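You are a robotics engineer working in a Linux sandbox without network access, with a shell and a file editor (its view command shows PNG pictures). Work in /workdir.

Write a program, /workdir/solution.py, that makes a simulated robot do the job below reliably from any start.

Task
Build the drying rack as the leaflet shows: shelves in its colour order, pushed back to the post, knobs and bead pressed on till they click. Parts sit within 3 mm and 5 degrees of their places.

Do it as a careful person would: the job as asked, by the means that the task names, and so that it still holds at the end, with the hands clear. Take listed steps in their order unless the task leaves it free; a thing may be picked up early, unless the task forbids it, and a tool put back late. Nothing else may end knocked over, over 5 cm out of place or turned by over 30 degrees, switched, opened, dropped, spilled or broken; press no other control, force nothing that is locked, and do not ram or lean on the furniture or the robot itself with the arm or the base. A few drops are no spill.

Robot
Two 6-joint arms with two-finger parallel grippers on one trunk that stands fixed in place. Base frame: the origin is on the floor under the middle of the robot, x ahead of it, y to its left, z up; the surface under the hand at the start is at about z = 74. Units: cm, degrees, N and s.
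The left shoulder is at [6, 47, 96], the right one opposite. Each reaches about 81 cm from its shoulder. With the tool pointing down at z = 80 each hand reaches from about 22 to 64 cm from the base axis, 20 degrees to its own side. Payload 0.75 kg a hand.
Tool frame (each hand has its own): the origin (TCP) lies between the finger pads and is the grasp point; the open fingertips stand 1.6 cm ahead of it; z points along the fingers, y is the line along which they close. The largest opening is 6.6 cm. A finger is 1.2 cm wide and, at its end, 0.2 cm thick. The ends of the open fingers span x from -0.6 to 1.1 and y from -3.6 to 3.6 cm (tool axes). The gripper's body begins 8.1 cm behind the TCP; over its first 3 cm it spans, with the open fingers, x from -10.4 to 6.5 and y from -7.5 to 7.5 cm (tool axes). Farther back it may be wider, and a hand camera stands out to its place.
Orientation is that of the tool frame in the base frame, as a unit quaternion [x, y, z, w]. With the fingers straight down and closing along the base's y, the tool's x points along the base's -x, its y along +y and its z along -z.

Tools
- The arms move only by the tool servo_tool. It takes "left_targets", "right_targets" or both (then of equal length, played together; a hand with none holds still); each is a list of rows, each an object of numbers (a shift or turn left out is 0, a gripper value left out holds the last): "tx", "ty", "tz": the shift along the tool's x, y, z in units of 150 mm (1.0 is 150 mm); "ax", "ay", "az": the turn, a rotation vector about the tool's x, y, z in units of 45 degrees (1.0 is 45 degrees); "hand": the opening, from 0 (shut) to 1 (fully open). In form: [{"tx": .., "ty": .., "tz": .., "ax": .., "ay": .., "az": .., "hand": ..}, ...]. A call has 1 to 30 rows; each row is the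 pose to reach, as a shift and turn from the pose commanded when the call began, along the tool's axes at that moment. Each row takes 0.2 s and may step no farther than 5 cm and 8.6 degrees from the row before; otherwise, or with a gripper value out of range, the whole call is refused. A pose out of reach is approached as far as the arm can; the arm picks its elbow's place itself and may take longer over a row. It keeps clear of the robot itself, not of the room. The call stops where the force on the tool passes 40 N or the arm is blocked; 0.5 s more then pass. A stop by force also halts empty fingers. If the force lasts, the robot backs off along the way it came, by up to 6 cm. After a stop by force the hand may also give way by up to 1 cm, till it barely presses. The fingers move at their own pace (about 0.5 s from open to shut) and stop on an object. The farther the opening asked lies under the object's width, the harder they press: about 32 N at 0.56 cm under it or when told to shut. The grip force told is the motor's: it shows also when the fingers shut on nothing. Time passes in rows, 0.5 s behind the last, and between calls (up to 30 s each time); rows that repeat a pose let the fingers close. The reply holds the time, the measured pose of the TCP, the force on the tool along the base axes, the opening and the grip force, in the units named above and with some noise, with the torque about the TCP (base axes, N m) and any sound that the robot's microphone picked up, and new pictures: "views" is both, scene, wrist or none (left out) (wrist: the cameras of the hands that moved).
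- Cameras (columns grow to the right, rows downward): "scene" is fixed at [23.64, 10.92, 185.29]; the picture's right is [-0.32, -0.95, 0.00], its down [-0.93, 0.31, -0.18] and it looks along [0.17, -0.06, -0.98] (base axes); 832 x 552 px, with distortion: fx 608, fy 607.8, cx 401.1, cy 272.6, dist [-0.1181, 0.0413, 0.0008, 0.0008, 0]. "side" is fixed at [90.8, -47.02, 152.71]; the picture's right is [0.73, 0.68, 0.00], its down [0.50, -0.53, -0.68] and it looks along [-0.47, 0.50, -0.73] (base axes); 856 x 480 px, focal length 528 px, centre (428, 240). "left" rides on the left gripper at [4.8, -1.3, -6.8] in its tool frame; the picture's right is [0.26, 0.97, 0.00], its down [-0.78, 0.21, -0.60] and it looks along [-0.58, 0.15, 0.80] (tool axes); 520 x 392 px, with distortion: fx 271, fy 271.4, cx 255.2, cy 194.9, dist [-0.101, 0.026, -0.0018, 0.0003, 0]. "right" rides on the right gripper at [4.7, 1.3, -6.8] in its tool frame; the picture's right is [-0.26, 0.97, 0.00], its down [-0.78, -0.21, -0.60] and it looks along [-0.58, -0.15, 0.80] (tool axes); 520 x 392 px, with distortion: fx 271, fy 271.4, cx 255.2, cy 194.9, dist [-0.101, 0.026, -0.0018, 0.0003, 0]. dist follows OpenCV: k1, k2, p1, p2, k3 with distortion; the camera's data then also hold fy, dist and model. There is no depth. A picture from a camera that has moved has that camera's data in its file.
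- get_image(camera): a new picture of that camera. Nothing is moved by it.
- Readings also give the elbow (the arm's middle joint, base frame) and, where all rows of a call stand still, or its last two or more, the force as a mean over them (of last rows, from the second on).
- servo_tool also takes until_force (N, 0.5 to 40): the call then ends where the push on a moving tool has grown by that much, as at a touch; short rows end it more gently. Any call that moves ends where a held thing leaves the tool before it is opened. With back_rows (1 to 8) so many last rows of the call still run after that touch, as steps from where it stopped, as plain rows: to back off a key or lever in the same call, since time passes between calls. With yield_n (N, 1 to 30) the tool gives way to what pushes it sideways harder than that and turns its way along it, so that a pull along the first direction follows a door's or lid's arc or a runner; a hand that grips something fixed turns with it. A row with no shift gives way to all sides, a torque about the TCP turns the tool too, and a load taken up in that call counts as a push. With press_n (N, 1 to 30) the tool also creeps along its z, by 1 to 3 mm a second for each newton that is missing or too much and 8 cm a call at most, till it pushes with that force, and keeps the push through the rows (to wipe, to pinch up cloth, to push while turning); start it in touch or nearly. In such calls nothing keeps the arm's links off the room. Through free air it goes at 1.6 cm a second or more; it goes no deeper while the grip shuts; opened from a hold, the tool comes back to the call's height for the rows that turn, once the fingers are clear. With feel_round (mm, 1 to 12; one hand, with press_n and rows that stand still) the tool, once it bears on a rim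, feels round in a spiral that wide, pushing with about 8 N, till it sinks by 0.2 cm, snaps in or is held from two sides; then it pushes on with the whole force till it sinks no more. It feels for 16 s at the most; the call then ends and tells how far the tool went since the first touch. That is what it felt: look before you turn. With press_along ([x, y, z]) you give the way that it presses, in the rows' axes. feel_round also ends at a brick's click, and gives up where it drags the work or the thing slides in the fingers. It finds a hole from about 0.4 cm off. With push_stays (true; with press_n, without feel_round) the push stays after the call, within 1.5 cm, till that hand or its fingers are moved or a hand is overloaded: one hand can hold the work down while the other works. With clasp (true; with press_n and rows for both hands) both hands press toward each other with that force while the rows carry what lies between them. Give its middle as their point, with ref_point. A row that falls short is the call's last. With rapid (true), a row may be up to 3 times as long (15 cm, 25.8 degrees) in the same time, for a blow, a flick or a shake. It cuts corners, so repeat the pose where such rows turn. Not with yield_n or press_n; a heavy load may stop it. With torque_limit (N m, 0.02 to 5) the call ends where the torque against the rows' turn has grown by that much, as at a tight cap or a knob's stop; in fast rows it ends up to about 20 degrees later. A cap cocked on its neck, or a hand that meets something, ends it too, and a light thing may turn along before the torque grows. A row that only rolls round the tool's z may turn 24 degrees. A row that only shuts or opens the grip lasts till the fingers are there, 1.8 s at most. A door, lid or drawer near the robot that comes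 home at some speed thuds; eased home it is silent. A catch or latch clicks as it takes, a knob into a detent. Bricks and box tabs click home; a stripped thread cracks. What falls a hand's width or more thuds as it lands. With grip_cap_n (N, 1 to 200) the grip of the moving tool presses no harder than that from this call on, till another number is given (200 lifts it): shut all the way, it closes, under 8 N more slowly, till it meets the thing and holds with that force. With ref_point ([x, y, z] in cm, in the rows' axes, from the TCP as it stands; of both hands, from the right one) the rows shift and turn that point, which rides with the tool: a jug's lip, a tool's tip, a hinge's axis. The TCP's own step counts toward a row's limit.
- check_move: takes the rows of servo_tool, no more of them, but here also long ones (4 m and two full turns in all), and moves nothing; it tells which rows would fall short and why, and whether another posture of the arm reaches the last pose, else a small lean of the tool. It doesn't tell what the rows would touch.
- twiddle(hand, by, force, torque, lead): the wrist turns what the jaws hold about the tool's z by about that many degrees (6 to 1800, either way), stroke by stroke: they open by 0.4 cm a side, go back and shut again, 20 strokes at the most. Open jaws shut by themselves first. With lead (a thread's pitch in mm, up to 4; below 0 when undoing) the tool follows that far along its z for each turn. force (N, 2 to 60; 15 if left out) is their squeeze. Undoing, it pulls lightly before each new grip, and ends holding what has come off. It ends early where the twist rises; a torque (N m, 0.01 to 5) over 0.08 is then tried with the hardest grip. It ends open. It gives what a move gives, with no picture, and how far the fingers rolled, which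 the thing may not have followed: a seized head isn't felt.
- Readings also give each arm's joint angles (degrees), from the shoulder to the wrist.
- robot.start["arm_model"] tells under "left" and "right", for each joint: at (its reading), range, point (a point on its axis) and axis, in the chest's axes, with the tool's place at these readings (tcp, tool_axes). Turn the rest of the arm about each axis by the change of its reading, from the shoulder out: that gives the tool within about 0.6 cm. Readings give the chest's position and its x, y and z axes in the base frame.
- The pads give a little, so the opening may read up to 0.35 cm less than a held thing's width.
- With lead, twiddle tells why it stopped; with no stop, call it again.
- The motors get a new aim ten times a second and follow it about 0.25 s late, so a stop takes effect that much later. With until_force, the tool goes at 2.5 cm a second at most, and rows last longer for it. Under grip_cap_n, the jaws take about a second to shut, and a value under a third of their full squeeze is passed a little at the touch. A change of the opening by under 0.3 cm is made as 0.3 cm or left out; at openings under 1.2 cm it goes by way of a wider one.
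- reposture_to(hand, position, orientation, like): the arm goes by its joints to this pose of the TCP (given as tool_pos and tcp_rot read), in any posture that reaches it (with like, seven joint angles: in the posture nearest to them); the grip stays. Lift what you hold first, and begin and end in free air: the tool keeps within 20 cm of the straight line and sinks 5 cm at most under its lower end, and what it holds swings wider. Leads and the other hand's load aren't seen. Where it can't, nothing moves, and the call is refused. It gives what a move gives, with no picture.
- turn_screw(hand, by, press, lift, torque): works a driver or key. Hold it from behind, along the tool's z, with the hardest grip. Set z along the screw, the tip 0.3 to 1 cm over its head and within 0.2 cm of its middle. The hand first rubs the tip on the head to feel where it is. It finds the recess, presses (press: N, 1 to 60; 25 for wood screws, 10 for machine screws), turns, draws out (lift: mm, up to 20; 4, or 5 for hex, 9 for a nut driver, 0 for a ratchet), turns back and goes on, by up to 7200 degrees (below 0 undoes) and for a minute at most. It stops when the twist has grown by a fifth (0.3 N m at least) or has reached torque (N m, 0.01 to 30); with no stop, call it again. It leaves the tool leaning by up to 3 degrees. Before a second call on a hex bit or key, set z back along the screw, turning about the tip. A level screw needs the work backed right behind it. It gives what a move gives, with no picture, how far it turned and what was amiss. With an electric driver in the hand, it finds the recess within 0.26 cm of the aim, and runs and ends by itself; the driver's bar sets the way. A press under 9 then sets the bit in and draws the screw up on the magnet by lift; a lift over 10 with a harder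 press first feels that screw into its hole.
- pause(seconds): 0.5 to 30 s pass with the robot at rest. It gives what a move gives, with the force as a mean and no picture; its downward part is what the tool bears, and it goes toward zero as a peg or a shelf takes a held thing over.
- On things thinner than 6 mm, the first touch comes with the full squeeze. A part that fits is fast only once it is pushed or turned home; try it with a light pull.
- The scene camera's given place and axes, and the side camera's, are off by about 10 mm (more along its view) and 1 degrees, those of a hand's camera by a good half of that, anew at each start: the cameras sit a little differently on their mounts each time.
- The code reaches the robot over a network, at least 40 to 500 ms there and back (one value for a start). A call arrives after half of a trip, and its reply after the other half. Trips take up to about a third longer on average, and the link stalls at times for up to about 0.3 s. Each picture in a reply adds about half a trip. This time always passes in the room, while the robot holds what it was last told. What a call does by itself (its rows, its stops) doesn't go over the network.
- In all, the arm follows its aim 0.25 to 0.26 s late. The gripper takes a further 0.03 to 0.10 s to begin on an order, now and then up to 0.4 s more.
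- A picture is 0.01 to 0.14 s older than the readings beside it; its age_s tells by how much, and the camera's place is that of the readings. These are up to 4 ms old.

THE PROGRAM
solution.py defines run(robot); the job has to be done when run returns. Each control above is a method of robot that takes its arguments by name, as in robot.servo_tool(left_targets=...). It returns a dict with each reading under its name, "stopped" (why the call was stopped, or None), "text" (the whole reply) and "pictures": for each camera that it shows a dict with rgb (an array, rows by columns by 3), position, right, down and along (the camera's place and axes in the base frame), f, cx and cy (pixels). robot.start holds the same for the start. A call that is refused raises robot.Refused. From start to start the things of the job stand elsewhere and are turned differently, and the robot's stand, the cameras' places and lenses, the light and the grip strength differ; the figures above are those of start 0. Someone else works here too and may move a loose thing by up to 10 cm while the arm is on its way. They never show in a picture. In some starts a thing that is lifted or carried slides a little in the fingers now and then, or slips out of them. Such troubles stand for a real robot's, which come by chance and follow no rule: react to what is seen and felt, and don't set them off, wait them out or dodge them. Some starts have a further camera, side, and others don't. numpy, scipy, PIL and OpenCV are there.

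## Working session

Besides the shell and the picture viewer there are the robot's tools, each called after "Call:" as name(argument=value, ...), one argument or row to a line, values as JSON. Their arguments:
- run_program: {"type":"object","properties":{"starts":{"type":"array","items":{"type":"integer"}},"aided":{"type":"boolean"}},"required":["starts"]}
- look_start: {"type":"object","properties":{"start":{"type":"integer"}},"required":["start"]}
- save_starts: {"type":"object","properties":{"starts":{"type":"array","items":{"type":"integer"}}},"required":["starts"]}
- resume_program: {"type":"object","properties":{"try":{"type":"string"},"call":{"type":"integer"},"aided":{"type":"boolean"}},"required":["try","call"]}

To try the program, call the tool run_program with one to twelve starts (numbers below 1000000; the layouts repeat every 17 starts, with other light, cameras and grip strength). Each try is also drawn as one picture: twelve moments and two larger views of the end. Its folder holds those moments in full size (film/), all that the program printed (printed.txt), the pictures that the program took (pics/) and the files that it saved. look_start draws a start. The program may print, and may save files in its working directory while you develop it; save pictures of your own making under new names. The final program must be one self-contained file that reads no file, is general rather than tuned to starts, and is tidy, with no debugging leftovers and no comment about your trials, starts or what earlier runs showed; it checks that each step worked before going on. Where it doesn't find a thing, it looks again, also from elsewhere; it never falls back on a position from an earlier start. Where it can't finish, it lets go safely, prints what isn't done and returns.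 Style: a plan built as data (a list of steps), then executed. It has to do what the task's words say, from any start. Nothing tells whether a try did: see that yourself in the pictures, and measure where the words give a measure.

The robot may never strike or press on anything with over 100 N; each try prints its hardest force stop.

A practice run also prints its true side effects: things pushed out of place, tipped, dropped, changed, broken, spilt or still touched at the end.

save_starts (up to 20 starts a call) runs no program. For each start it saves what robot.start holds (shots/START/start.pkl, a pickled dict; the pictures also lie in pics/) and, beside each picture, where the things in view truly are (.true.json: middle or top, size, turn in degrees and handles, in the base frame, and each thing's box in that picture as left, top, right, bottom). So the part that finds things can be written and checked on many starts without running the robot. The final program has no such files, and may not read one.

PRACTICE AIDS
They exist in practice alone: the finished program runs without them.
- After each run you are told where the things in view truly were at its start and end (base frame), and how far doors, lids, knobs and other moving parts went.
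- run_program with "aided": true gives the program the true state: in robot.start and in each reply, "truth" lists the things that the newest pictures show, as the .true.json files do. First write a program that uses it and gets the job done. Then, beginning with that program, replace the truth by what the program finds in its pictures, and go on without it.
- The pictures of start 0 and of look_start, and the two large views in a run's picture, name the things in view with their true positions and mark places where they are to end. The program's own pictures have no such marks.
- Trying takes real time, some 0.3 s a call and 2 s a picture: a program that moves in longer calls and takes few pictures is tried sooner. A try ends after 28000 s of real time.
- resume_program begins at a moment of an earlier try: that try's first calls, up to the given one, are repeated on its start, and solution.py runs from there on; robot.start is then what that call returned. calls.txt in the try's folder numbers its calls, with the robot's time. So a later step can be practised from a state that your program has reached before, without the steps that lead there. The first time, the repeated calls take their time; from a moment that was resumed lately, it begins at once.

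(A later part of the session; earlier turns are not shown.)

```bash
cd /workdir; cat src/l_seek.py src/n_job.py
```

```text
# ------------------------------------------------------- looking for things

LOOKOUTS = [(x, y * side, TABLE) for y in (14, 44) for x in (40, 60) for side in SIDE.values()]
GUESSED = spread((0.4, 0.4, 0.6), (3, 3, 2.5))
LIES = [np.eye(3)] + [about(2, yaw * DEG) @ about(0, tilt * DEG) for tilt, step in ((22, 60), (90, 15))
                      for yaw in range(0, 360 if tilt < 90 else 180, step)]


class Seeker(Hands):
    """Finds things: at the start, and when they have been moved or have fallen."""

    def __init__(self, robot):
        super().__init__(robot)
        self.overhead = [camera for camera in ("scene", "side") if camera in robot.start["pictures"]]
        self.decoys, self.lost, self.unexamined = [], set(), set()

    def free_hands(self, point):
        """The hands that hold nothing, the nearest to a point first."""
        return sorted((hand for hand in SIDE if not self.held(hand)), key=lambda hand: norm(point - shoulder(hand)))

    def stand_aside(self):
        for hand in self.free_hands(np.zeros(3)):
            self.rest(hand, ASIDE)

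    def approach(self, points, far, way=None):
        """Bring some hand's camera to where it sees the points, and tell which."""
        for hand in self.free_hands(np.reshape(points, (-1, 3)).mean(0)):
            self.make_way(hand, [pose(np.reshape(points, (-1, 3)).mean(0) + EZ * far / 2, UPSIDE_DOWN[:3, :3])])
            if self.watch(hand, points, far, way):
                return hand
        return None

    def pictures(self, *places):
        """Pictures to search: from above with the arms aside, then from the hands, over some places and all about."""
        for camera in self.overhead * 2:
            self.stand_aside()
            yield camera, self.eyes.picture(camera)
        for place in (*places, *LOOKOUTS):
            hand = self.approach(np.array(place), 28, -EZ)
            if hand:
                yield hand, self.eyes.picture(hand)

    def guesses(self, camera, view, name):
        """Where a picture may show a thing that lies about: how likely each pose is, and the pose."""
        eye, kind = self.belief.pose(camera + " camera"), KINDS[name]
        if name == "leaflet":
            return [(1.0, sweep_leaflet(view, eye))]
        if name in BOARDS:
            found = sweep_outline(view, eye, name, np.eye(4), (FACING - 0.5, FACING + 0.5), 6)
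            return [(score, moved(T, EZ * TABLE)) for score, T in found if T[1, 3] * SIDE[name.split()[0]] > 0]
        if is_small(name):
            found = sweep_colour(view, eye, name, 8)
        else:
            flip = shift(*kind.shape.centre) @ turn(EX if name == "rod" else EZ, np.pi) @ shift(*-kind.shape.centre)
            found = [(score, T @ other) for rest in kind.rests for score, T in sweep_outline(view, eye, name, rest, (0, 2 * np.pi), 4)
                     for other in ([np.eye(4), flip] if name in ("base", "rod") else [np.eye(4)])]
            if name in HOLDERS:
                found.append((0.4, moved(self.belief.pose(HOLDERS[name][0]) @ HOLDERS[name][1], -EZ * (TABLE + BOARD))))
        others = Boxes.join(self.boxes(n) for n in self.things() if n not in BOARDS and not self.belief.rides(n, name)
                            and (not is_small(name) or n == "leaflet" or n.split()[0] == name.split()[0]))
        kept = []
        for score, T in found:
            place = apply(T, kind.shape.centre) * [1, 1, 0]
            place[2] = self.ground(place)
            if not others.hides(eye[:3, 3], place[None], 0.3 * is_small(name))[0]:
                score -= 0.5 * sum(norm((place - decoy)[:2]) < 2.0 for other, decoy in self.decoys if other == name)
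                kept.append((score - 0.5 * self.clutter.hides(eye[:3, 3], place[None], 2.0)[0], moved(T, EZ * place[2])))
        return kept

    def spot(self, camera, view, name, least=0.15):
        """Search a picture for a thing, and take it into the belief if it is there."""
        belief, eye = self.belief, camera + " camera"
        found, back = self.guesses(camera, view, name), inv(belief.pose(eye))
        if not is_small(name):
            axes, (shape, screens) = twice(back[:3, :3]), self.eyes.model(camera, name)
            cov = axes @ GUESSED @ axes.T * (6 if name == "leaflet" else 1)
            found += [(0.4, belief.pose(name))] if name in belief.local else []
            fits = [(score, fit_shape(view, shape, back @ T, cov, screens)) for score, T in found]
            found = [(score * 0.5 + match.support - 0.65, belief.pose(eye) @ match.pose) for score, match in fits
                     if match is not None and match.support > SURE and len(match.points) > 30 and score > 0.15]
        score, T = max(found, key=lambda item: item[0], default=(-np.inf, None))
        trace("spot", camera, name, sorted([round(float(s), 2) for s, _ in found])[::-1][:3], T)
        if score < least * is_small(name):
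            return False
        belief.put(name, back @ T, spread(0.5, 1) if is_small(name) else spread(1.0, 2), eye)
        belief.attach(name, None)
        if name in ("base", "leaflet", *BOARDS):
            level = flat(*T[:2, 3], TABLE + KINDS[name].rests[0][2, 3], yaw_of(T))
            belief.assume(None, name, level, FLAT * (25 if name == "leaflet" else 1))
        elif "shelf" in name and T[2, 3] < TABLE + 2:
            belief.assume(None, name, flat(*T[:2, 3], self.ground(T[:3, 3]), yaw_of(T)), spread((50, 50, 0.08), (1, 1, 500)))
        if is_small(name):
            self.unexamined.add(name)
        else:
            self.eyes.see(camera, view, name)
        return True

    def find(self, name):
        """Look for a thing until it is found, first where it last was."""
        last = [apply(self.belief.pose(name), KINDS[name].shape.centre)[:2].tolist() + [TABLE]] if name in self.belief.local else []
        for camera, view in self.pictures(*last):
            if self.spot(camera, view, name) and (not is_small(name) or self.examine(name)):
                return
        raise Trouble("the %s cannot be found" % name)

    def survey(self):
        """See where everything is. Knobs that are hidden now are looked for when their turn comes."""
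        belief = self.belief
        self.stand_aside()
        view = self.eyes.picture("scene")
        hidden = [name for name in (*BOARDS, "leaflet", "base", *[colour + " shelf" for colour in COLOURS])
                  if not self.spot("scene", view, name)]
        for name in hidden:
            self.find(name)
        for name, (board, T) in HOLDERS.items():
            belief.put(name, T, spread((0.15, 0.15, 0.05), (0.5, 0.5, 1.5)), board)
            belief.attach(name, None)
        for name in HOLDERS:
            if not is_small(name) and self.eyes.see("scene", view, name) is False:
                belief.loosen(name, SHIFTED)
        self.note_clutter(view)
        for colour in COLOURS:
            self.spot("scene", view, colour + " knob", 0.55)
        self.fixed = [FURNITURE]
        for hand in SIDE:
            if self.watch(hand, apply(belief.pose("base"), KINDS["base"].shape.corners[::3]), 26):
                self.eyes.look(hand, "base", hand + " board")
            self.rest(hand)

    def review(self):
        """The loose things that a picture from above shows to be gone from their places."""
        self.stand_aside()
        view = self.eyes.picture("scene")
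        return [name for name in self.things() if self.belief.parent[name] is None and name != "leaflet"
                and not is_small(name) and "panel" not in name and self.eyes.see("scene", view, name) is False]

    def note_clutter(self, view):
        """Mind what else lies on the table, beyond the boards."""
        eye = self.belief.pose("scene camera")
        places = clutter_in(view, eye)
        left, right = [self.belief.pose(board)[1, 3] for board in BOARDS]
        known = Boxes.join([self.boxes(name) for name in self.things()] + [self.arm(hand) for hand in SIDE])
        places = places[~known.hides(eye[:3, 3], places, 2.0) & (np.abs(places[:, 0] - 55) < 26)
                        & ((places[:, 1] > left + BOARD_HALF[0] + 2) | (places[:, 1] < right - BOARD_HALF[0] - 2))]
        self.clutter = Boxes.of(*[(x - 2, x + 2, y - 2, y + 2, TABLE, TABLE + 9) for x, y, _ in places])

    def read_leaflet(self):
        """The colours of the shelves from the lowest up."""
        for camera in (*self.overhead, *SIDE):
            if camera in SIDE:
                T = self.belief.pose("leaflet") @ LEANING
                self.rest(OTHER[camera])
                self.watch(camera, apply(T, ICONS), 32, -T[:3, 2])
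            view = self.eyes.picture(camera)
            if self.eyes.see(camera, view, "leaflet"):
                order = colour_order(view, self.belief.pose("leaflet", camera + " camera"))
                if order:
                    return order
        raise Trouble("the leaflet cannot be read")

    def close_up(self, name, way):
        """Look at a small round part from near by: for each way that it may lie, how well that fits, and the fit."""
        belief, middle = self.belief, self.belief.pose(name)[:3, 3]
        hand = self.approach(middle + np.array([(0, 0, 0.9), (1, 0, 0), (-1, 0, 0), (0, 1, 0), (0, -1, 0)]), 16, way)
        if not hand:
            return None
        view, eye = self.eyes.picture(hand), hand + " camera"
        self.eyes.see(hand, view, min(BOARDS, key=lambda board: norm(belief.pose(board)[:3, 3] - middle)))
        spots = [T[:3, 3] + EZ * TABLE for score, T in sweep_colour(view, belief.pose(eye), name, 4) if score > 0.2]
        middle = min(spots, key=lambda spot: norm(spot - middle), default=None)
        if middle is None or norm(middle - belief.pose(name)[:3, 3]) > 5:
            return None
        back, screens = inv(belief.pose(eye)), self.eyes.screens(hand, [name])
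        sight = middle + EZ * 0.4 - belief.pose(eye)[:3, 3]
        middle = middle + EZ * 0.4 + sight / sight[2] * (self.ground(middle) - TABLE - 0.3)
        fits = [fit_shape(view, KINDS[name].shape, back @ pose(middle, R), spread(0.3, 5), screens, 2) for R in LIES]
        scores = np.array([(m.support - 0.004 * m.cost + overlap(view, name, m.pose)) / 2 if m else 0 for m in fits])
        trace("note", "fits %s" % scores)
        return (hand, view, scores, fits) if scores.max() > 0.62 else None

    def examine(self, name):
        """See how a small round part lies and at which end its hole is; False if it is not there."""
        belief, looks, way = self.belief, [], -EZ
        axes = np.array(LIES)[:, :, 2]
        for attempt in range(4):
            look = self.close_up(name, way)
            if not look and not looks:
                self.decoys.append((name, belief.pose(name)[:3, 3]))
                return False
            looks += [look] if look else []
            scores = np.sum([scores for _, _, scores, _ in looks], axis=0) + 0.04 * (axes[:, 2] > 0.99)
            best = scores.argmax()
            slants = [unit(inv(fits[best].pose)[:3, 3])[2] if fits[best] else 0 for *_, fits in looks]
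            clearest = np.abs(slants).argmax()
            _, view, _, fits = looks[clearest]
            flip = UPSIDE_DOWN if hole_shows(view, name, fits[best].pose) == (slants[clearest] > 0) else np.eye(4)
            if look and look[3][best]:
                hand, view, _, fits = look
                belief.put(name, fits[best].pose @ flip, spread(0.4, 5), hand + " camera")
                belief.attach(name, None)
                self.settle(name)
                self.eyes.see(hand, view, name)
            lead = scores[best] - scores[np.abs(axes @ axes[best]) < 0.75].max()
            trace("note", "lie %d lead %.2f slant %.2f" % (best, lead, slants[clearest]))
            if abs(slants[clearest]) > 0.55 and lead > 0.05:
                break
            outward = unit((belief.pose(name)[:3, 3] - shoulder(looks[0][0])) * [1, 1, 0])
            level = axes[best] * np.sign(axes[best] @ outward) if axes[best][2] < 0.5 else outward
            way = 3 * unit(level * (-1) ** attempt - 0.8 * EZ)
        self.unexamined.discard(name)
        self.clutter = self.clutter[np.linalg.norm(self.clutter.centres[:, :2] - belief.pose(name)[:2, 3], axis=1) > 4.5]
        return True

    def settle(self, name):
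        """Take it that a small round part lies on the table or a board, unless it is seen well above them."""
        T = self.belief.pose(name)
        upright = abs(T[2, 2]) > 0.7
        rest = self.ground(T[:3, 3]) + KINDS[name].shape.corners[:, 2 if upright else 0].max()
        if T[2, 3] < rest + 1.3:
            level = frame(np.r_[T[:2, 3], rest], EZ * np.sign(T[2, 2]) if upright else T[:3, 2] * [1, 1, 0], T[:3, 1] + 1e-6)
            tilted = gap(T, level)[1] > 12 * DEG
            self.belief.assume(None, name, level, spread((50, 50, 0.3), (8, 8, 500)) if tilted else spread((50, 50, 0.15), (2, 2, 500)))
# ------------------------------------------------------------------- the job

ATTEMPTS = 8


class Worker(Builder):
    """Carries out steps, and after a trouble gets to where the step can be tried again."""

    def perform(self, step):
        """Try a step until it is done; the last trouble is returned if it cannot be."""
        trouble, self.latest = None, None
        for attempt in range(ATTEMPTS):
            try:
                if trouble:
                    self.recover(trouble, attempt)
                step.action(self, *step.arguments)
                return None
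            except Trouble as new:
                trouble = new
                print("%s: %s" % (step.text, trouble))
                trace("trouble", trouble)
        return trouble

    def recover(self, trouble, attempt):
        """Free the hands, and find again what has fallen or been moved. Every other time, start with a new hold."""
        if isinstance(trouble, Missing):
            self.lost.add(trouble.name)
        elif self.latest and attempt > 1:
            self.failed.append(self.latest)
        if attempt > 2:
            self.clutter = Boxes.of()
        for hand in self.free_hands(np.zeros(3)):
            self.venture(self.retreat, hand)
        for hold in list(self.holds.values()):
            self.rescue(hold, attempt % 2 == 0 or bool(self.lost - {"base"}))
        if self.lost:
            self.lost.update(self.review())
        for name in sorted(self.lost, key=lambda name: (name not in BOARDS, name != "base")):
            self.find(name)
            self.lost.remove(name)

    def retreat(self, hand):
        """Draw an empty hand back from whatever it is close to."""
        if self.space(hand, self.arms.opening[hand]).room([self.arms.posture(hand)])[0] < 1.0:
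            self.arms.grip(hand, self.arms.opening[hand] + 0.6)
            self.arms.line(hand, backed(self.arms.tool(hand), HOVER * 0.75), 1.0, free=False)
        self.arms.grip(hand, OPEN)

    def rescue(self, hold, put_down):
        """See what has become of a held thing, draw it out of its seat, and put it down if that is wanted."""
        name, hand, belief = hold.name, hold.hand, self.belief
        if name in self.clicked:
            return self.leave(hold, [hand], True)
        gone = self.arms.grip(hand, 0) < min(0.5, hold.grip.width - 0.4)
        if gone or name == "base":
            inside = self.engaged and self.short(hold) < self.seats[name].gates[0].short
            self.engaged = None
            self.let_go(hold, self.seats[name].parent if inside else None)
            self.arms.grip(hand, OPEN)
            self.lost.add(name)
            return
        if self.engaged:
            self.engaged = None
            self.draw_out(hold)
        belief.loosen(name, self.eyes.in_fingers(name, SLIPPED * 2))
        if not self.eyes.look(hand, name) or put_down:
            self.put_aside(hold)

    @staticmethod
    def venture(action, *arguments):
        """Do something that can be done without."""
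        try:
            action(*arguments)
        except Trouble as trouble:
            print("while getting clear: %s" % trouble)

    def give_up(self):
        """Let go safely, and take the hands away."""
        for hold in list(self.holds.values()):
            self.venture(self.rescue, hold, True)
        for hand in self.free_hands(np.zeros(3)):
            self.venture(self.retreat, hand)
            self.venture(self.rest, hand, ASIDE)


@dataclass
class Step:
    text: str
    action: object
    arguments: tuple = ()


PLAN = [
    Step("look over the table", Worker.survey),
    Step("read the leaflet", Worker.take_order),
    Step("set the base straight", Worker.square_base),
    *[Step("fit the " + name, Worker.fit, (name,)) for name in ("left panel", "right panel", "post", "yoke", "rod")],
    Step("press the bead on", Worker.fit_bead),
    *[step for level in range(len(RAILS)) for step in (Step("slide shelf %d in" % (level + 1), Worker.fit_shelf, (level,)),
                                                       Step("press knob %d on" % (level + 1), Worker.fit_knob, (level,)))],
    Step("check the rack", Worker.check),
    Step("take the hands away", Worker.stand_aside),
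]


def run(robot):
    worker = Worker(robot)
    for number, step in enumerate(PLAN):
        if worker.perform(step):
            worker.give_up()
            print("Not done: " + "; ".join(left.text for left in PLAN[number:]))
            return
    print("The rack is built.")
```

```bash
cd /workdir; sed -n 1,330p src/m_rack.py
```

```text
# ---------------------------------------------------------- building the rack

BRINK = 0.6
SWAY = 0.6
SAG = 0.08
STROKE = 1.1 * np.array([1, 1, 0.75, 0.55, 0.35, 0.16, 0])
PECKS = [(0, 0)] * 3 + [(r * math.cos(a), r * math.sin(a)) for r in (0.1, 0.18) for a in np.array([0, 2, 4, 1, 3, 5]) * np.pi / 3]
WIGGLE = [(r * math.cos(a), r * math.sin(a)) for r, a in zip(np.r_[np.linspace(0.08, 0.26, 14), 0.13, 0], np.arange(16) * 0.95)]
LOOSE = {"yoke": spread((0.7, 0.05, 0.5), (0.7, 1.5, 0.7)), "rod": spread((1.2, 0.1, 0.2), (0.7, 3, 0.7)),
         "shelf": spread((0.08, 1.0, 0.15), (3, 0.7, 0.7))}
NUDGED = {"base": spread((0.03, 0.03, 0.005), (0.03, 0.03, 0.15)), "yoke": spread((0.2, 0.02, 0.02), 0.1),
          "rod": spread((0.1, 0.02, 0.02), 0.1), "shelf": spread((0.03, 0.1, 0.03), (0.5, 0.1, 0.3))}


@dataclass
class Gate:
    """An opening that a part's nose has to find, so far short of the seat, and where it is checked on its way on.

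    The opening is made of the edges within reach of a point of the parent.
    """
    short: float
    stops: tuple
    middle: tuple
    reach: tuple


@dataclass
class Seat:
    """Where a part belongs: its pose on its parent, and the way along which its nose goes in.

    The other hand's camera looks at the sights, along the sight way. If the part ends short,
    it is pushed at its tail. What slides is held up, with its nose down.
    """
    parent: str
    pose: np.ndarray
    way: np.ndarray
    nose: tuple
    tail: tuple
    gates: list
    sights: list
    sight_way: tuple
    standoff: float = 3.0
    slides: bool = False

    def before(self, short):
        """The part's pose on its parent so far short of the seat."""
        T = moved(self.pose, -self.way * short)
        if self.slides and short > 0:
            nose = shift(*self.nose)
            T = moved(T, EZ * min(0.55, short * 0.5)) @ nose @ turn(EX, -min(6.0, short) * DEG) @ inv(nose)
        return T

    def shorts(self):
        first = self.gates[0].short
        return [0, first / 3, first / 1.5, first, first + self.standoff]


def panel_seat(side):
    x = side * SLOT_X
    return Seat("base", shift(x, SLOT_Y, 0), -EZ, (0, 0, -TENON), (0, 0, EAR_TOP),
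                [Gate(TENON, (TENON - 0.5, -0.1), (x, SLOT_Y, 0), (0.8, 3.4, 0.1))],
                [(x, -3.8, 0), (x, 2.2, 0), (x, -6.3, 3), (x, 4.7, 3), (x, -6.3, 9), (0, -7.6, 0)], (side * 0.7, 0.7, -0.6))


def shelf_seat(level):
    z = RAILS[level]
    return Seat("base", shift(0, POST_Y - POST[0] - SHELF_HALF, z), EY, (0, SHELF_HALF, 0), (0, TONGUE_END, 0.2),
                [Gate(11.4, (10.2, 7.5, 4, 1, -0.03), (0, -6.3, z + 1), (7, 1.5, 3))],
                [(x, y, z + 1.6) for y in (-6.6, -10) for x in (-5, 5)], (0, 0.6, -0.8), 1.6, True)


def knob_seat(colour):
    peg = PEG_TOP - SHELF_HIGH
    return Seat(colour + " shelf", shift(0, PEG_Y, SHELF_HIGH + KNOB[1]), -EZ, (0, 0, -KNOB[1]), (0, 0, KNOB[1]),
                [Gate(peg, (peg - 0.45,), (0, PEG_Y, 1), (2, 2, 2))],
                [(0, PEG_Y, PEG_TOP + 0.1), (-1.7, PEG_Y, 1), (1.7, PEG_Y, 1), (-4, -SHELF_HALF, 1), (4, -SHELF_HALF, 1)],
                (0, 0.5, -0.4), 2.2)


ROD_HIGH = EAR_HOLE - PANEL_TOP - PLATE
EARS = np.array([(x, y, EAR_TOP) for y in (-1.7, 1.7) for x in (-SLOT_X, SLOT_X)])
SEATS = {
    "left panel": panel_seat(-1),
    "right panel": panel_seat(1),
    "post": Seat("base", shift(0, POST_Y, -POST_DEPTH), -EZ, (0, 0, 0), (0, 0, POST[1]),
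                 [Gate(POST_DEPTH, (POST_DEPTH - 0.45, 0.1), (0, POST_Y, 0), (1, 1, 0.1))],
                 [(0, POST_Y, 0), (0, POST_Y, 3), (0, POST_Y, 7)], (0, 0.7, -0.7)),
    "yoke": Seat("base", shift(0, SLOT_Y, PANEL_TOP + PLATE), -EZ, (0, 0, -PLATE), (0, 0, PLATE),
                 [Gate(EAR_TOP - PANEL_TOP, (4.3, 3.2, 0), (0, SLOT_Y, EAR_TOP), (8, 2, 3.5))],
                 [*EARS + [0, SLOT_Y, -1.5], *[(x, -3.4, EAR_TOP + 1.2) for x in (-8, 0, 8)]], (0.3, 1, -0.35)),
    "rod": Seat("yoke", frame((-SLOT_X - PLATE, 0, ROD_HIGH), EX, EZ), EX, (0, 0, ROD_LENGTH), (0, 0, -ROD_HEAD),
                [Gate(ROD_LENGTH, (14.1, 13.0, 8.5, 4.2), (-SLOT_X, 0, ROD_HIGH), (1, 2, 2)),
                 Gate(ROD_LENGTH - 2 * SLOT_X, (1.9, 0.95, 0.1), (SLOT_X, 0, ROD_HIGH), (1, 2, 2))],
                [*[(x, -0.5, ROD_HIGH) for x in (-8.6, -10, -13, 0, 4)], *EARS - EZ * PANEL_TOP, (-8, -2.6, 0), (8, -2.6, 0)],
                (0.3, 0.9, -0.3), 2.5),
    "bead": Seat("rod", shift(z=ROD_LENGTH - ROD_TIP + BEAD[1]), -EZ, (0, 0, -BEAD[1]), (0, 0, BEAD[1]),
                 [Gate(ROD_TIP, (ROD_TIP - 0.45,), (0, 0, ROD_LENGTH), (0.6, 0.6, 1.6))],
                 [(0, 0, ROD_LENGTH + z) for z in (0.3, 1.5, -3)], (0.1, 0.9, -0.3), 2.5),
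}
BETWEEN_HANDS = Boxes.of((-5, 5, -12, 12, EAR_TOP + 2, 45))


class Builder(Seeker):
    """The steps of the leaflet."""

    def __init__(self, robot):
        super().__init__(robot)
        self.seats, self.colours, self.clicked = dict(SEATS), (), set()
        self.site, self.engaged = None, None

    def take_order(self):
        """Give each shelf the seat that the leaflet shows it in."""
        self.colours = self.read_leaflet()
        for level, colour in enumerate(self.colours):
            self.seats[colour + " shelf"], self.seats[colour + " knob"] = shelf_seat(level), knob_seat(colour)

    # The base

    def base_room(self, places):
        """How clear the base is of everything else on the table at each (x, y, yaw)."""
        others = [self.boxes(n) for n in self.things() if n != "base" and not self.belief.holder(n)]
        return KINDS["base"].boxes.at([self.base_at(p) for p in places]).room(Boxes.join(others))

    @staticmethod
    def base_at(place):
        return flat(place[0], place[1], TABLE + BASE[2], place[2])

    def in_rack(self, name, short=0.0):
        """The pose that a part is to have on the base."""
        return np.eye(4) if name == "base" else self.in_rack(self.seats[name].parent) @ self.seats[name].before(short)

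    def effort(self, base, limit):
        """How hard it is to build the rack on a base at this pose, reckoned up to a limit."""
        total = 0.0
        for name in ("post", "yoke", "right panel", "left panel", "rod", *[colour + " shelf" for colour in self.colours]):
            order = list(self.seats)
            done = ["base"] + order[:order.index(name)]
            rack = [KINDS[other].boxes.at(base @ self.in_rack(other)) for other in done]
            path = [base @ self.in_rack(name, d) for d in self.seats[name].shorts()[::2]]
            putting = self.options(name, path, more=rack, without=done)
            taking = self.options(name, lifted(self.belief.pose(name)), more=rack, without=done) if putting else {}
            ways = [taking[key][0] + putting[key][0] for key in taking if key in putting]
            if taking and name != "post" and "panel" not in name:
                ways.append(AWKWARD + sum(min(cost for cost, _ in found.values()) for found in (taking, putting)))
            total += min(ways, default=AWKWARD * (4 if putting else 8))
            if total > limit:
                break
        return total

    def best_site(self):
        """Where the rack is best built, with its front toward the robot."""
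        places = np.array([(x, y, FACING + a * DEG) for x in np.arange(42, 55, 1.5) for y in np.arange(-18, 18.1, 1.5)
                           for a in range(-32, 33, 8)])
        places = places[self.base_room(places) > 1.0]
        if not len(places):
            raise Trouble("there is no room for the base")
        x, y, yaw = places.T
        costs = ((x - 44) / 5) ** 2 + ((y - 1) / 8) ** 2 + ((yaw - FACING) / (25 * DEG)) ** 2
        best = (np.inf, None)
        for index in np.argsort(costs)[:150]:
            if costs[index] < best[0]:
                best = min(best, (costs[index] + self.effort(self.base_at(places[index]), best[0] - costs[index]), index))
        trace("note", "site cost %.1f" % best[0])
        return places[best[1]]

    def base_path(self, site):
        """Poses along which the base can slide and turn to the site."""
        T = self.belief.pose("base")
        start = np.r_[T[:2, 3], site[2] + wrap(yaw_of(T) - site[2])]
        middle = np.mean([self.belief.pose(hand + " board")[1, 3] for hand in SIDE])
        nodes = [start, site] + [np.array([x, middle + dy, yaw]) for x in np.arange(39, 55, 3.0)
                                 for dy in (-1.5, 0, 1.5) for yaw in (start[2], site[2])]
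        least = min(0.7, self.base_room([start])[0] - 0.1)

        def length(a, b):
            return norm((a - b) * [1, 1, 9]) + 0.5 + max(0, a[0] + b[0] - 88) * abs(a[2] - b[2])

        def between(a, b):
            count = int(norm((a - b) * [1, 1, 14]) / 1.2) + 1
            return [a + (b - a) * (k + 1) / count for k in range(count)]

        for need in (max(least, 0.7), least, least - 0.5):
            path = shortest_path([[length(a, b) for a in nodes] for b in nodes],
                                 lambda i, j: self.base_room(between(nodes[i], nodes[j])).min() >= need)
            if path:
                return [self.base_at(p) for i, j in zip(path, path[1:]) for p in between(nodes[i], nodes[j])]
        raise Trouble("there is no room to turn the base")

    def square_base(self, within=0.9):
        """Slide the base, by one of its slots, to where the rack is to stand."""
        if self.site is None or self.base_room([self.site])[0] < 0:
            self.site = self.best_site()
        trace("note", "site %s" % self.site)
        for _ in range(7):
            now = self.belief.pose("base")
            cm, angle = gap(now, self.base_at(self.site))
            if cm < within and angle < 4.4 * DEG * within:
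                return
            path, best, within = self.base_path(self.site), None, 0.9
            for hand in self.free_hands(now[:3, 3]):
                space = self.space(hand, 3.0, without=["base"], alone=True)
                for grip in KINDS["base"].grips:
                    tools = np.array([now] + path) @ grip.tool
                    postures, good = line_postures(hand, np.stack([backed(tools, HOVER), tools], 1).reshape(-1, 4, 4))
                    good = np.logical_and.accumulate(good & (space.room(postures) > 0))
                    count = good.sum() // 2 - 1
                    if count > 0:
                        worth = 10 * count / len(path) - grip.cost - 0.3 * strain(postures[good]).max()
                        if best is None or worth > best[0]:
                            best = worth, count, Hold("base", hand, grip, np.eye(4), np.eye(4))
            if best is None:
                raise Trouble("no hand can move the base")
            _, count, hold = best
            trace("note", "drag %s %d/%d cost %.2f" % (hold.hand, count, len(path), hold.grip.cost))
            self.drag(hold, path[:count])
        raise Trouble("the base did not come to its site")

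    def drag(self, hold, path):
        """Slide the base along a path. It may twist in the fingers, which are set square to it again to let go."""
        hand = hold.hand
        self.make_way(hand, [T @ hold.grip.tool for T in path[::4] + path[-1:]])
        self.take(hold)
        poses = [moved(T @ inv(self.belief.local["base"]), EZ * 0.1) for T in path]
        self.arms.run(hand, self.arms.readings(hand, poses), free=False)
        self.arms.line(hand, poses[-1], free=False)
        self.belief.loosen("base", self.eyes.in_fingers("base", spread(0.3, 6)))
        self.belief.attach("base", None)
        self.belief.assume(None, "base", path[-1], FLAT)
        self.eyes.look(hand, "base")
        self.arms.line(hand, self.belief.pose("base") @ hold.grip.tool, 0.4, free=False)
        self.let_go(hold)
        self.belief.loosen("base", spread((0.3, 0.3, 0.1), (1, 1, 3)))
        self.belief.assume(None, "base", path[-1], FLAT)
        self.arms.grip(hand, OPEN)
        if not self.eyes.look(hand, "base"):
            raise Missing("base")

    # Parts that go into a seat

    def seated(self, name, short=0.0):
        """The part's pose in the room when it is so far short of its seat."""
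        seat = self.seats[name]
        return self.belief.pose(seat.parent) @ seat.before(short)

    def way(self, name):
        seat = self.seats[name]
        return self.belief.pose(seat.parent)[:3, :3] @ seat.way

    def focus(self, hold, gate):
        """Have the eyes mind the part's nose, and the mouth that it has to find."""
        name, seat = hold.name, self.seats[hold.name]
        back = inv(self.in_rack(seat.parent))
        rack = {other: back @ self.in_rack(other) for other in self.eyes.members("base")}
        self.eyes.mind("mouth", seat.parent, rack, gate.middle, gate.reach, (0.1, 0.1, 0.05))
        self.eyes.mind("nose", name, {name: np.eye(4)}, apply(inv(hold.put), seat.nose), 3.5, 0.015)

    def nose(self, hold):
        """The part's nose in the tool's frame."""
        return apply(self.belief.pose("nose", hold.hand) @ inv(hold.put), self.seats[hold.name].nose)

    def tool_for(self, hold, short, aside=(0, 0)):
        """The tool's pose when the part is so far short of its seat, with its nose a little beside its way.

        A part that already runs through one opening is swung about it.
        """
        seat, way = self.seats[hold.name], self.way(hold.name)
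        T, step = self.belief.pose("mouth") @ seat.before(short), self.across(hold.name) @ aside
        depth = seat.gates[0].short - short
        if len(seat.gates) > 1 and depth > 4:
            pivot = apply(T, seat.nose) - way * depth
            T = pose(pivot, rot(np.cross(way, step) / depth)) @ pose(-pivot) @ T
        else:
            T = moved(T, step)
        return T @ hold.put @ inv(self.belief.pose("nose", hold.hand))

    def across(self, name):
        """Two directions across a part's way in; the second is upward if the way is level."""
        return frame((0, 0, 0), self.way(name), (0.1, 0.1, 1))[:3, :2]

    def is_level(self, name):
        return abs(self.way(name)[2]) < 0.5

    def sway(self, name):
        """How far the rack's top has given way to a part, beyond the play of its joints."""
        parent = self.seats[name].parent
        given = self.belief.pose(parent) - self.belief.pose("base") @ self.in_rack(parent)
        return max(0.0, self.way(name) @ given[:3, 3] - SWAY)

    def short(self, hold):
        """How far the part's nose is short of its seat."""
        return float(self.way(hold.name) @ self.arms.miss(hold.hand, self.tool_for(hold, 0), self.nose(hold)))

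    def fetch(self, name, hands=tuple(SIDE), more=()):
        """Take a part such that it can go into its seat; where one hold will not do, set it down in between."""
        def path():
            return [self.seated(name, d) for d in self.seats[name].shorts()]

        for hold in list(self.holds.values()):
            if hold.name == name and self.suit(hold, path(), more):
                return hold
            self.put_aside(hold)
        if name not in self.belief.local or (name in self.unexamined and not self.examine(name)):
            self.find(name)
        for _ in range(6):
            hold, spot = self.choose(name, path(), hands, more)
            stuck = self.placed(name)
            self.take(hold)
            (self.draw_out if stuck else self.lift)(hold)
            if spot is None:
                return hold
            self.set_down(hold, spot)
        raise Trouble("the %s cannot be taken as it has to be" % name)

    def draw_out(self, hold):
        """Draw a held part out of its seat along its own line, as it is."""
        name, seat, T = hold.name, self.seats[hold.name], self.belief.pose(hold.name)
        axis = T[:3, :3] @ (seat.way @ seat.pose[:3, :3])
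        out = seat.shorts()[-1] - self.way(name) @ (self.seated(name) - T)[:3, 3]
        goal = moved(self.arms.tool(hold.hand), -axis * np.sign(axis @ self.way(name)) * max(out, 0))
        self.arms.line(hold.hand, goal, 0.7, free=False)

    def bring(self, hold):
        """Carry the part before its seat, and tell which cameras look on."""
        name, hand, seat = hold.name, hold.hand, self.seats[hold.name]
        self.focus(hold, seat.gates[0])
        poses, cameras = [self.tool_for(hold, d) for d in seat.shorts()], [hand]
        parent, opening = self.belief.pose(seat.parent), self.arms.opening[hand]
        sweep = self.sweep(hand, poses + [backed(poses[0], HOVER), moved(poses[-1], EZ * 5)], opening + SPARE)
        loads = KINDS[name].boxes.at([T @ self.belief.local[name] for T in poses])
        way = self.belief.pose("base")[:3, :3] @ seat.sight_way
```

```bash
cd /workdir; sed -n 331,621p src/m_rack.py
```

```text
        if self.watch(OTHER[hand], apply(parent, seat.sights), 19, way, [sweep, loads], [self.sweep(hand, poses[3:4], opening)]):
            cameras.append(OTHER[hand])
        else:
            self.make_way(hand, poses)
        if seat.slides:
            above = moved(poses[-1], EZ * max(0.0, PLATFORM + 3 - self.seated(name)[2, 3]))
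            self.travel(hand, moved(above, -self.way(name) * 1.5))
            self.sight(hold, [hand], "base")
            self.arms.line(hand, moved(self.tool_for(hold, seat.shorts()[-1]), EZ * 1.5), 1.5)
        else:
            self.travel(hand, poses[-1])
        self.engaged = hold
        self.sight(hold, cameras, "base", details=["mouth"])
        return cameras

    def marks(self, name, *more):
        """The things that show where a part's seat is; they may have been nudged."""
        marks = list(dict.fromkeys([*more, self.seats[name].parent]))
        for mark in marks:
            self.belief.loosen(mark, NUDGED[mark.split()[-1]])
        return marks

    def sight(self, hold, cameras, *more, details=()):
        """See how the part lies to its seat."""
        name = hold.name
        marks = self.marks(name, *more)
        details = [*details, *["nose"] * bool(KINDS[name].shape.radius > 7 and name != "yoke" and "shelf" not in name)]
        self.belief.loosen(name, self.eyes.in_fingers(name, spread((0.015, 0.005, 0.015), (0.1, 0.3, 0.1))))
        looks = [self.eyes.verdicts(camera, *marks, name, *details) for camera in cameras]
        trace("nose", self, hold)
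        if not any(look[name] for look in looks):
            raise Trouble("the %s cannot be seen in the fingers" % name)
        gone = [mark for mark in marks if {look[mark] for look in looks} - {None} == {False}]
        if more and marks[-1] in gone:
            raise Missing(gone[0])

    def along(self, hold, shorts, aside=(0, 0), free=False):
        """Take the part through points of its way in."""
        poses, way = [self.tool_for(hold, d, aside) for d in shorts], self.way(hold.name)
        point = self.nose(hold) if self.is_level(hold.name) else None
        path = self.arms.readings(hold.hand, poses, point, None if self.seats[hold.name].slides else way)
        self.arms.run(hold.hand, path, free=free)

    def wiggle(self, hold, aside, turned):
        """Move the nose about where it is held up, pressing lightly."""
        way, nose, middle = self.way(hold.name), self.nose(hold), self.tool_for(hold, self.short(hold), aside)
        poses = moved(middle, np.array(WIGGLE) @ about(2, turned)[:2, :2] @ self.across(hold.name).T)
        path = self.arms.readings(hold.hand, poses, nose, way)
        self.arms.run(hold.hand, path + self.arms.strained(hold.hand, path[0], nose, way * 1.6), free=False)

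    def aim(self, hold, gate, aside, cameras):
        """Draw the nose back and bring it to the brink of an opening, until it is seen to stand before it."""
        for _ in range(3):
            back = np.arange(self.short(hold), gate.short + BRINK + STROKE[0], 0.7)[1:]
            self.along(hold, np.r_[back, gate.short + BRINK + STROKE], aside, free=True)
            self.sight(hold, cameras)
            miss = self.arms.miss(hold.hand, self.tool_for(hold, self.short(hold), aside), self.nose(hold))
            if norm(miss) < 0.25 and self.short(hold) > gate.short + 0.1:
                break

    def advance(self, hold, gate, short, aside, cameras):
        """Take the part on along its way in; False if something holds it up."""
        for attempt, over in enumerate((0, 0.15, 0.4, 0.7)):
            before = self.short(hold)
            inside = before < gate.short - 0.35
            self.along(hold, np.linspace(before, short - over * inside, 6 if before - short < 1.5 else 9)[1:], aside)
            trace("nose", self, hold)
            if self.short(hold) < short + 0.25 or self.is_level(hold.name):
                self.sight(hold, cameras)
            if self.short(hold) < short + 0.25:
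                return True
            if attempt or abs(self.short(hold) - gate.short) < 0.2 or self.sway(hold.name) > 0.4:
                self.wiggle(hold, aside, 2.4 * attempt)
                trace("note", "wiggled")
                self.sight(hold, cameras)
                if self.short(hold) < short + 0.25:
                    return True
                if self.short(hold) > gate.short - (0.35 if attempt else 0.1) or self.sway(hold.name) > 0.6:
                    return False
        return self.short(hold) < short + 0.6

    def insert(self, hold, cameras):
        """Take the part in by sight; where its nose meets a rim, it is drawn back and tried a little aside."""
        for number, gate in enumerate(self.seats[hold.name].gates):
            if number:
                self.focus(hold, gate)
                self.sight(hold, cameras, details=["mouth"])
            for aside in np.array(PECKS) + (0, SAG * self.is_level(hold.name)):
                trace("note", "peck %s %.1f %s mouth %s" % (hold.name, gate.short, aside, self.belief.local["mouth"][:3, 3]))
                self.aim(hold, gate, aside, cameras)
                if all(self.advance(hold, gate, short, aside, cameras) for short in gate.stops):
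                    break
            else:
                raise Trouble("the %s does not go in" % hold.name)
        if self.sway(hold.name) > 0.2:
            self.along(hold, self.short(hold) + np.linspace(0, min(self.sway(hold.name) + 0.2, 1.0), 6)[1:])
            self.sight(hold, cameras)

    def leave(self, hold, cameras, pressed=False):
        """Let go of a part in its seat, and see how it sits. Under a pressed part the seat has given way, and comes back."""
        name, seat, belief, self.engaged = hold.name, self.seats[hold.name], self.belief, None
        belief.local[name] = belief.pose(seat.parent, hold.hand) @ seat.before(0.15) if pressed else belief.local[name] @ inv(hold.put)
        self.eyes.slack[name] = LOOSE.get(name.split()[-1], spread(0.05 + 0.7 * np.abs(seat.way), 1.5))
        self.let_go(hold, seat.parent)
        self.inspect(name, cameras)

    def inspect(self, name, cameras, enough=all):
        """See how a part sits in its seat. Of a small one it is the click that tells."""
        seat = self.seats[name]
        marks = self.marks(name)
        self.belief.loosen(name, spread(0.03 + 0.3 * np.abs(seat.way), 0.5))
        seen = [name in self.eyes.look(camera, *marks, name) for camera in cameras]
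        trace("seat", name, offset(seat.pose, self.belief.local[name]))
        if not enough(seen) and not is_small(name):
            raise Missing(name)

    def guesses(self, camera, view, name):
        """A part that was left in its seat may also be anywhere along its way in."""
        found = super().guesses(camera, view, name)
        if self.placed(name) and not is_small(name):
            way, droop = self.way(name), np.cross(EZ, self.way(name)) * 6 * DEG
            for short in np.arange(0, self.seats[name].gates[0].short, 1.0):
                found += [(0.5, nudge(self.seated(name), np.r_[-way * short, droop * k]))
                          for k in ((-1, 0, 1) if self.is_level(name) else (0,))]
        return found

    def find(self, name):
        """Look for a thing; a part that is still on its way in stays with its parent."""
        placed = self.placed(name)
        super().find(name)
        if placed:
            seat, d = self.seats[name], offset(self.seated(name), self.belief.pose(name))
            if norm(np.cross(self.way(name), d[:3])) < 2 and norm(d[3:]) < 15 * DEG:
                self.belief.attach(name, seat.parent)
                if not self.stuck(name):
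                    self.belief.assume(seat.parent, name, seat.pose, spread(0.1 + 50 * np.abs(seat.way), 1.5))

    def lack(self, name):
        """How far a part that has been let go is short of its seat."""
        seat = self.seats[name]
        return float(seat.way @ (seat.pose - self.belief.local[name])[:3, 3])

    def push_home(self, name, left=0.0):
        """Push a part on with the fingertips until it is no more than a little short of its seat."""
        seat = self.seats[name]
        for extra in (0, 0.2, 0.5, 0.9):
            if self.lack(name) < 0.15 + left:
                return
            for hold in list(self.holds.values()):
                self.put_aside(hold)
            depth = self.lack(name) - left
            hand, _ = self.touch(name, seat.tail, self.way(name), depth=depth + extra)
            self.draw_back(hand, self.way(name))
            self.belief.local[name] = moved(self.belief.local[name], seat.way * depth)
            self.inspect(name, [hand])
        if self.lack(name) > 0.28:
            raise Trouble("the %s does not go home" % name)

    def placed(self, name):
        return name in self.seats and self.belief.parent.get(name) == self.seats[name].parent

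    def stuck(self, name):
        """Whether a part that has been let go is too far out to be pushed home."""
        gates = self.seats[name].gates
        return self.lack(name) > (gates[0].short - 0.4 if len(gates) == 1 else gates[-1].short - 1.2)

    def fit(self, name):
        """Take a part and put it into its seat."""
        if not any(map(self.placed, self.seats)):
            self.square_base(2.5)
        if not self.placed(name) or self.stuck(name):
            hold = self.fetch(name)
            cameras = self.bring(hold)
            self.insert(hold, cameras)
            self.leave(hold, cameras)
        self.push_home(name, 0.1)

    # Parts that click on

    def press(self, name, points, most, course=None):
        """Press a part on harder and harder until there is a click.

        Of the points that ride with the tools, the first presses and goes along the course; a second one holds against it.
        """
        arms, way, first = self.arms, self.way(name), next(iter(points))
        course = way if course is None else course
        goals = {hand: arms.tool(hand) for hand in points}
        trims = {hand: np.zeros(6) for hand in points}
        aims = {hand: self.belief.joints[hand] for hand in points}
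        start, clicks, sunk = goals[first], arms.clicks, 0.0
        for newtons in np.arange(2, most + 1, 2):
            paths = {}
            goals[first] = moved(start, course * sunk / (course @ way))
            for hand, point in points.items():
                trims[hand] += 0.6 * offset(arms.tool(hand), goals[hand])
                aim = arms.readings(hand, [nudge(goals[hand], trims[hand])], point)[0]
                aim = aim + arms.strained(hand, aim, point, way * newtons * (1 if hand == first else -1))
                paths[hand], aims[hand] = list(np.linspace(aims[hand], aim, 4)[1:]), aim
            reply = arms.play(paths, free=False)
            sunk = -way @ arms.miss(first, start, points[first])
            trace("press", self, sunk, newtons, goals)
            if arms.clicks > clicks or sunk > (2.6 if len(points) == 1 else 1.4) or any(
                    norm(reply[hand + "_contact_force"]) > 35 for hand in points):
                break
        arms.play({hand: list(np.linspace(aims[hand], self.belief.joints[hand], 7)[1:]) for hand in points}, free=False)

    def clicks_home(self, name, action):
        """Do something to a part that is not yet fast, and note whether it has clicked."""
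        clicks = self.arms.clicks
        try:
            if name not in self.clicked:
                action()
        finally:
            if self.arms.clicks > clicks:
                self.clicked.add(name)

    def fit_bead(self):
        """Press the bead onto the rod, whose head the left hand holds against it."""
        apart, way = [BETWEEN_HANDS.at(self.belief.pose("base"))], self.way("bead")

        def put_on():
            hold = None if self.placed("bead") else self.fetch("bead", ["right"], apart)
            if hold:
                self.aim(hold, self.seats["bead"].gates[0], (0, 0), self.bring(hold))
            depth = self.lack("rod") - 0.15
            points = dict([self.touch("rod", self.seats["rod"].tail, -way, ["left"], apart, depth)])
            self.belief.local["rod"] = moved(self.belief.local["rod"], self.seats["rod"].way * max(depth, 0))
            clicks = self.arms.clicks
            if hold:
                self.insert(hold, ["right"])
                self.press("bead", {"right": self.nose(hold), **points}, 4)
                self.leave(hold, ["right"])
            if self.arms.clicks == clicks:
                self.press("bead", dict([self.touch("bead", self.seats["bead"].tail, way, ["right"], apart), *points.items()]), 30)
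                self.draw_back("right", way)
            self.draw_back("left", -way)
            self.inspect("rod", ["left"])

        self.fit("rod")
        self.clicks_home("bead", put_on)
        if "bead" not in self.clicked:
            raise Trouble("the bead has not clicked")
        self.push_home("rod", 0.1)

    def fit_shelf(self, level):
        self.fit(self.colours[level] + " shelf")

    def fit_knob(self, level):
        """Press a knob onto its shelf, which tips forward under it and is pushed back to the post afterwards."""
        name, shelf = self.colours[level] + " knob", self.colours[level] + " shelf"

        def put_on():
            hold = self.fetch(name)
            cameras = self.bring(hold)
            self.insert(hold, cameras)
            self.press(name, {hold.hand: self.nose(hold)}, 14)
            self.leave(hold, cameras, True)
            self.inspect(shelf, cameras)

        def press_top():
            way = self.way(name)
            hand, tip = self.touch(name, self.seats[name].tail, way)
            self.press(name, {hand: tip}, 30, way - 0.45 * self.way(shelf))
            self.draw_back(hand, way)
            self.inspect(shelf, [hand])

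        self.fit(shelf)
        if not self.placed(name):
            self.clicks_home(name, put_on)
        self.clicks_home(name, press_top)
        self.push_home(shelf)
        if name not in self.clicked:
            raise Trouble("the %s has not clicked" % name)

    # The finished rack

    def check(self):
        """Look the rack over, and push home what has shifted."""
        sliding = ["rod"] + [colour + " shelf" for colour in self.colours]
        base, cameras = self.belief.pose("base"), []
        for hand, side in SIDE.items():
            sights = [(-side * x, y, z) for x, y, z in ((1.7, -11, 2), (1.7, -11, 12), (7.5, -1, 18), (5, -6, 6))]
            if self.watch(hand, apply(base, sights), 22, base[:3, :3] @ (side, 0.7, -0.5)):
                self.eyes.look(hand, *self.marks("rod", "base"))
                cameras.append(hand)
        if not cameras:
            raise Trouble("no camera can see the rack")
        for name in sliding:
            self.inspect(name, cameras, any)
        for name in sliding:
            self.push_home(name, 0.1 * (name == "rod"))
```

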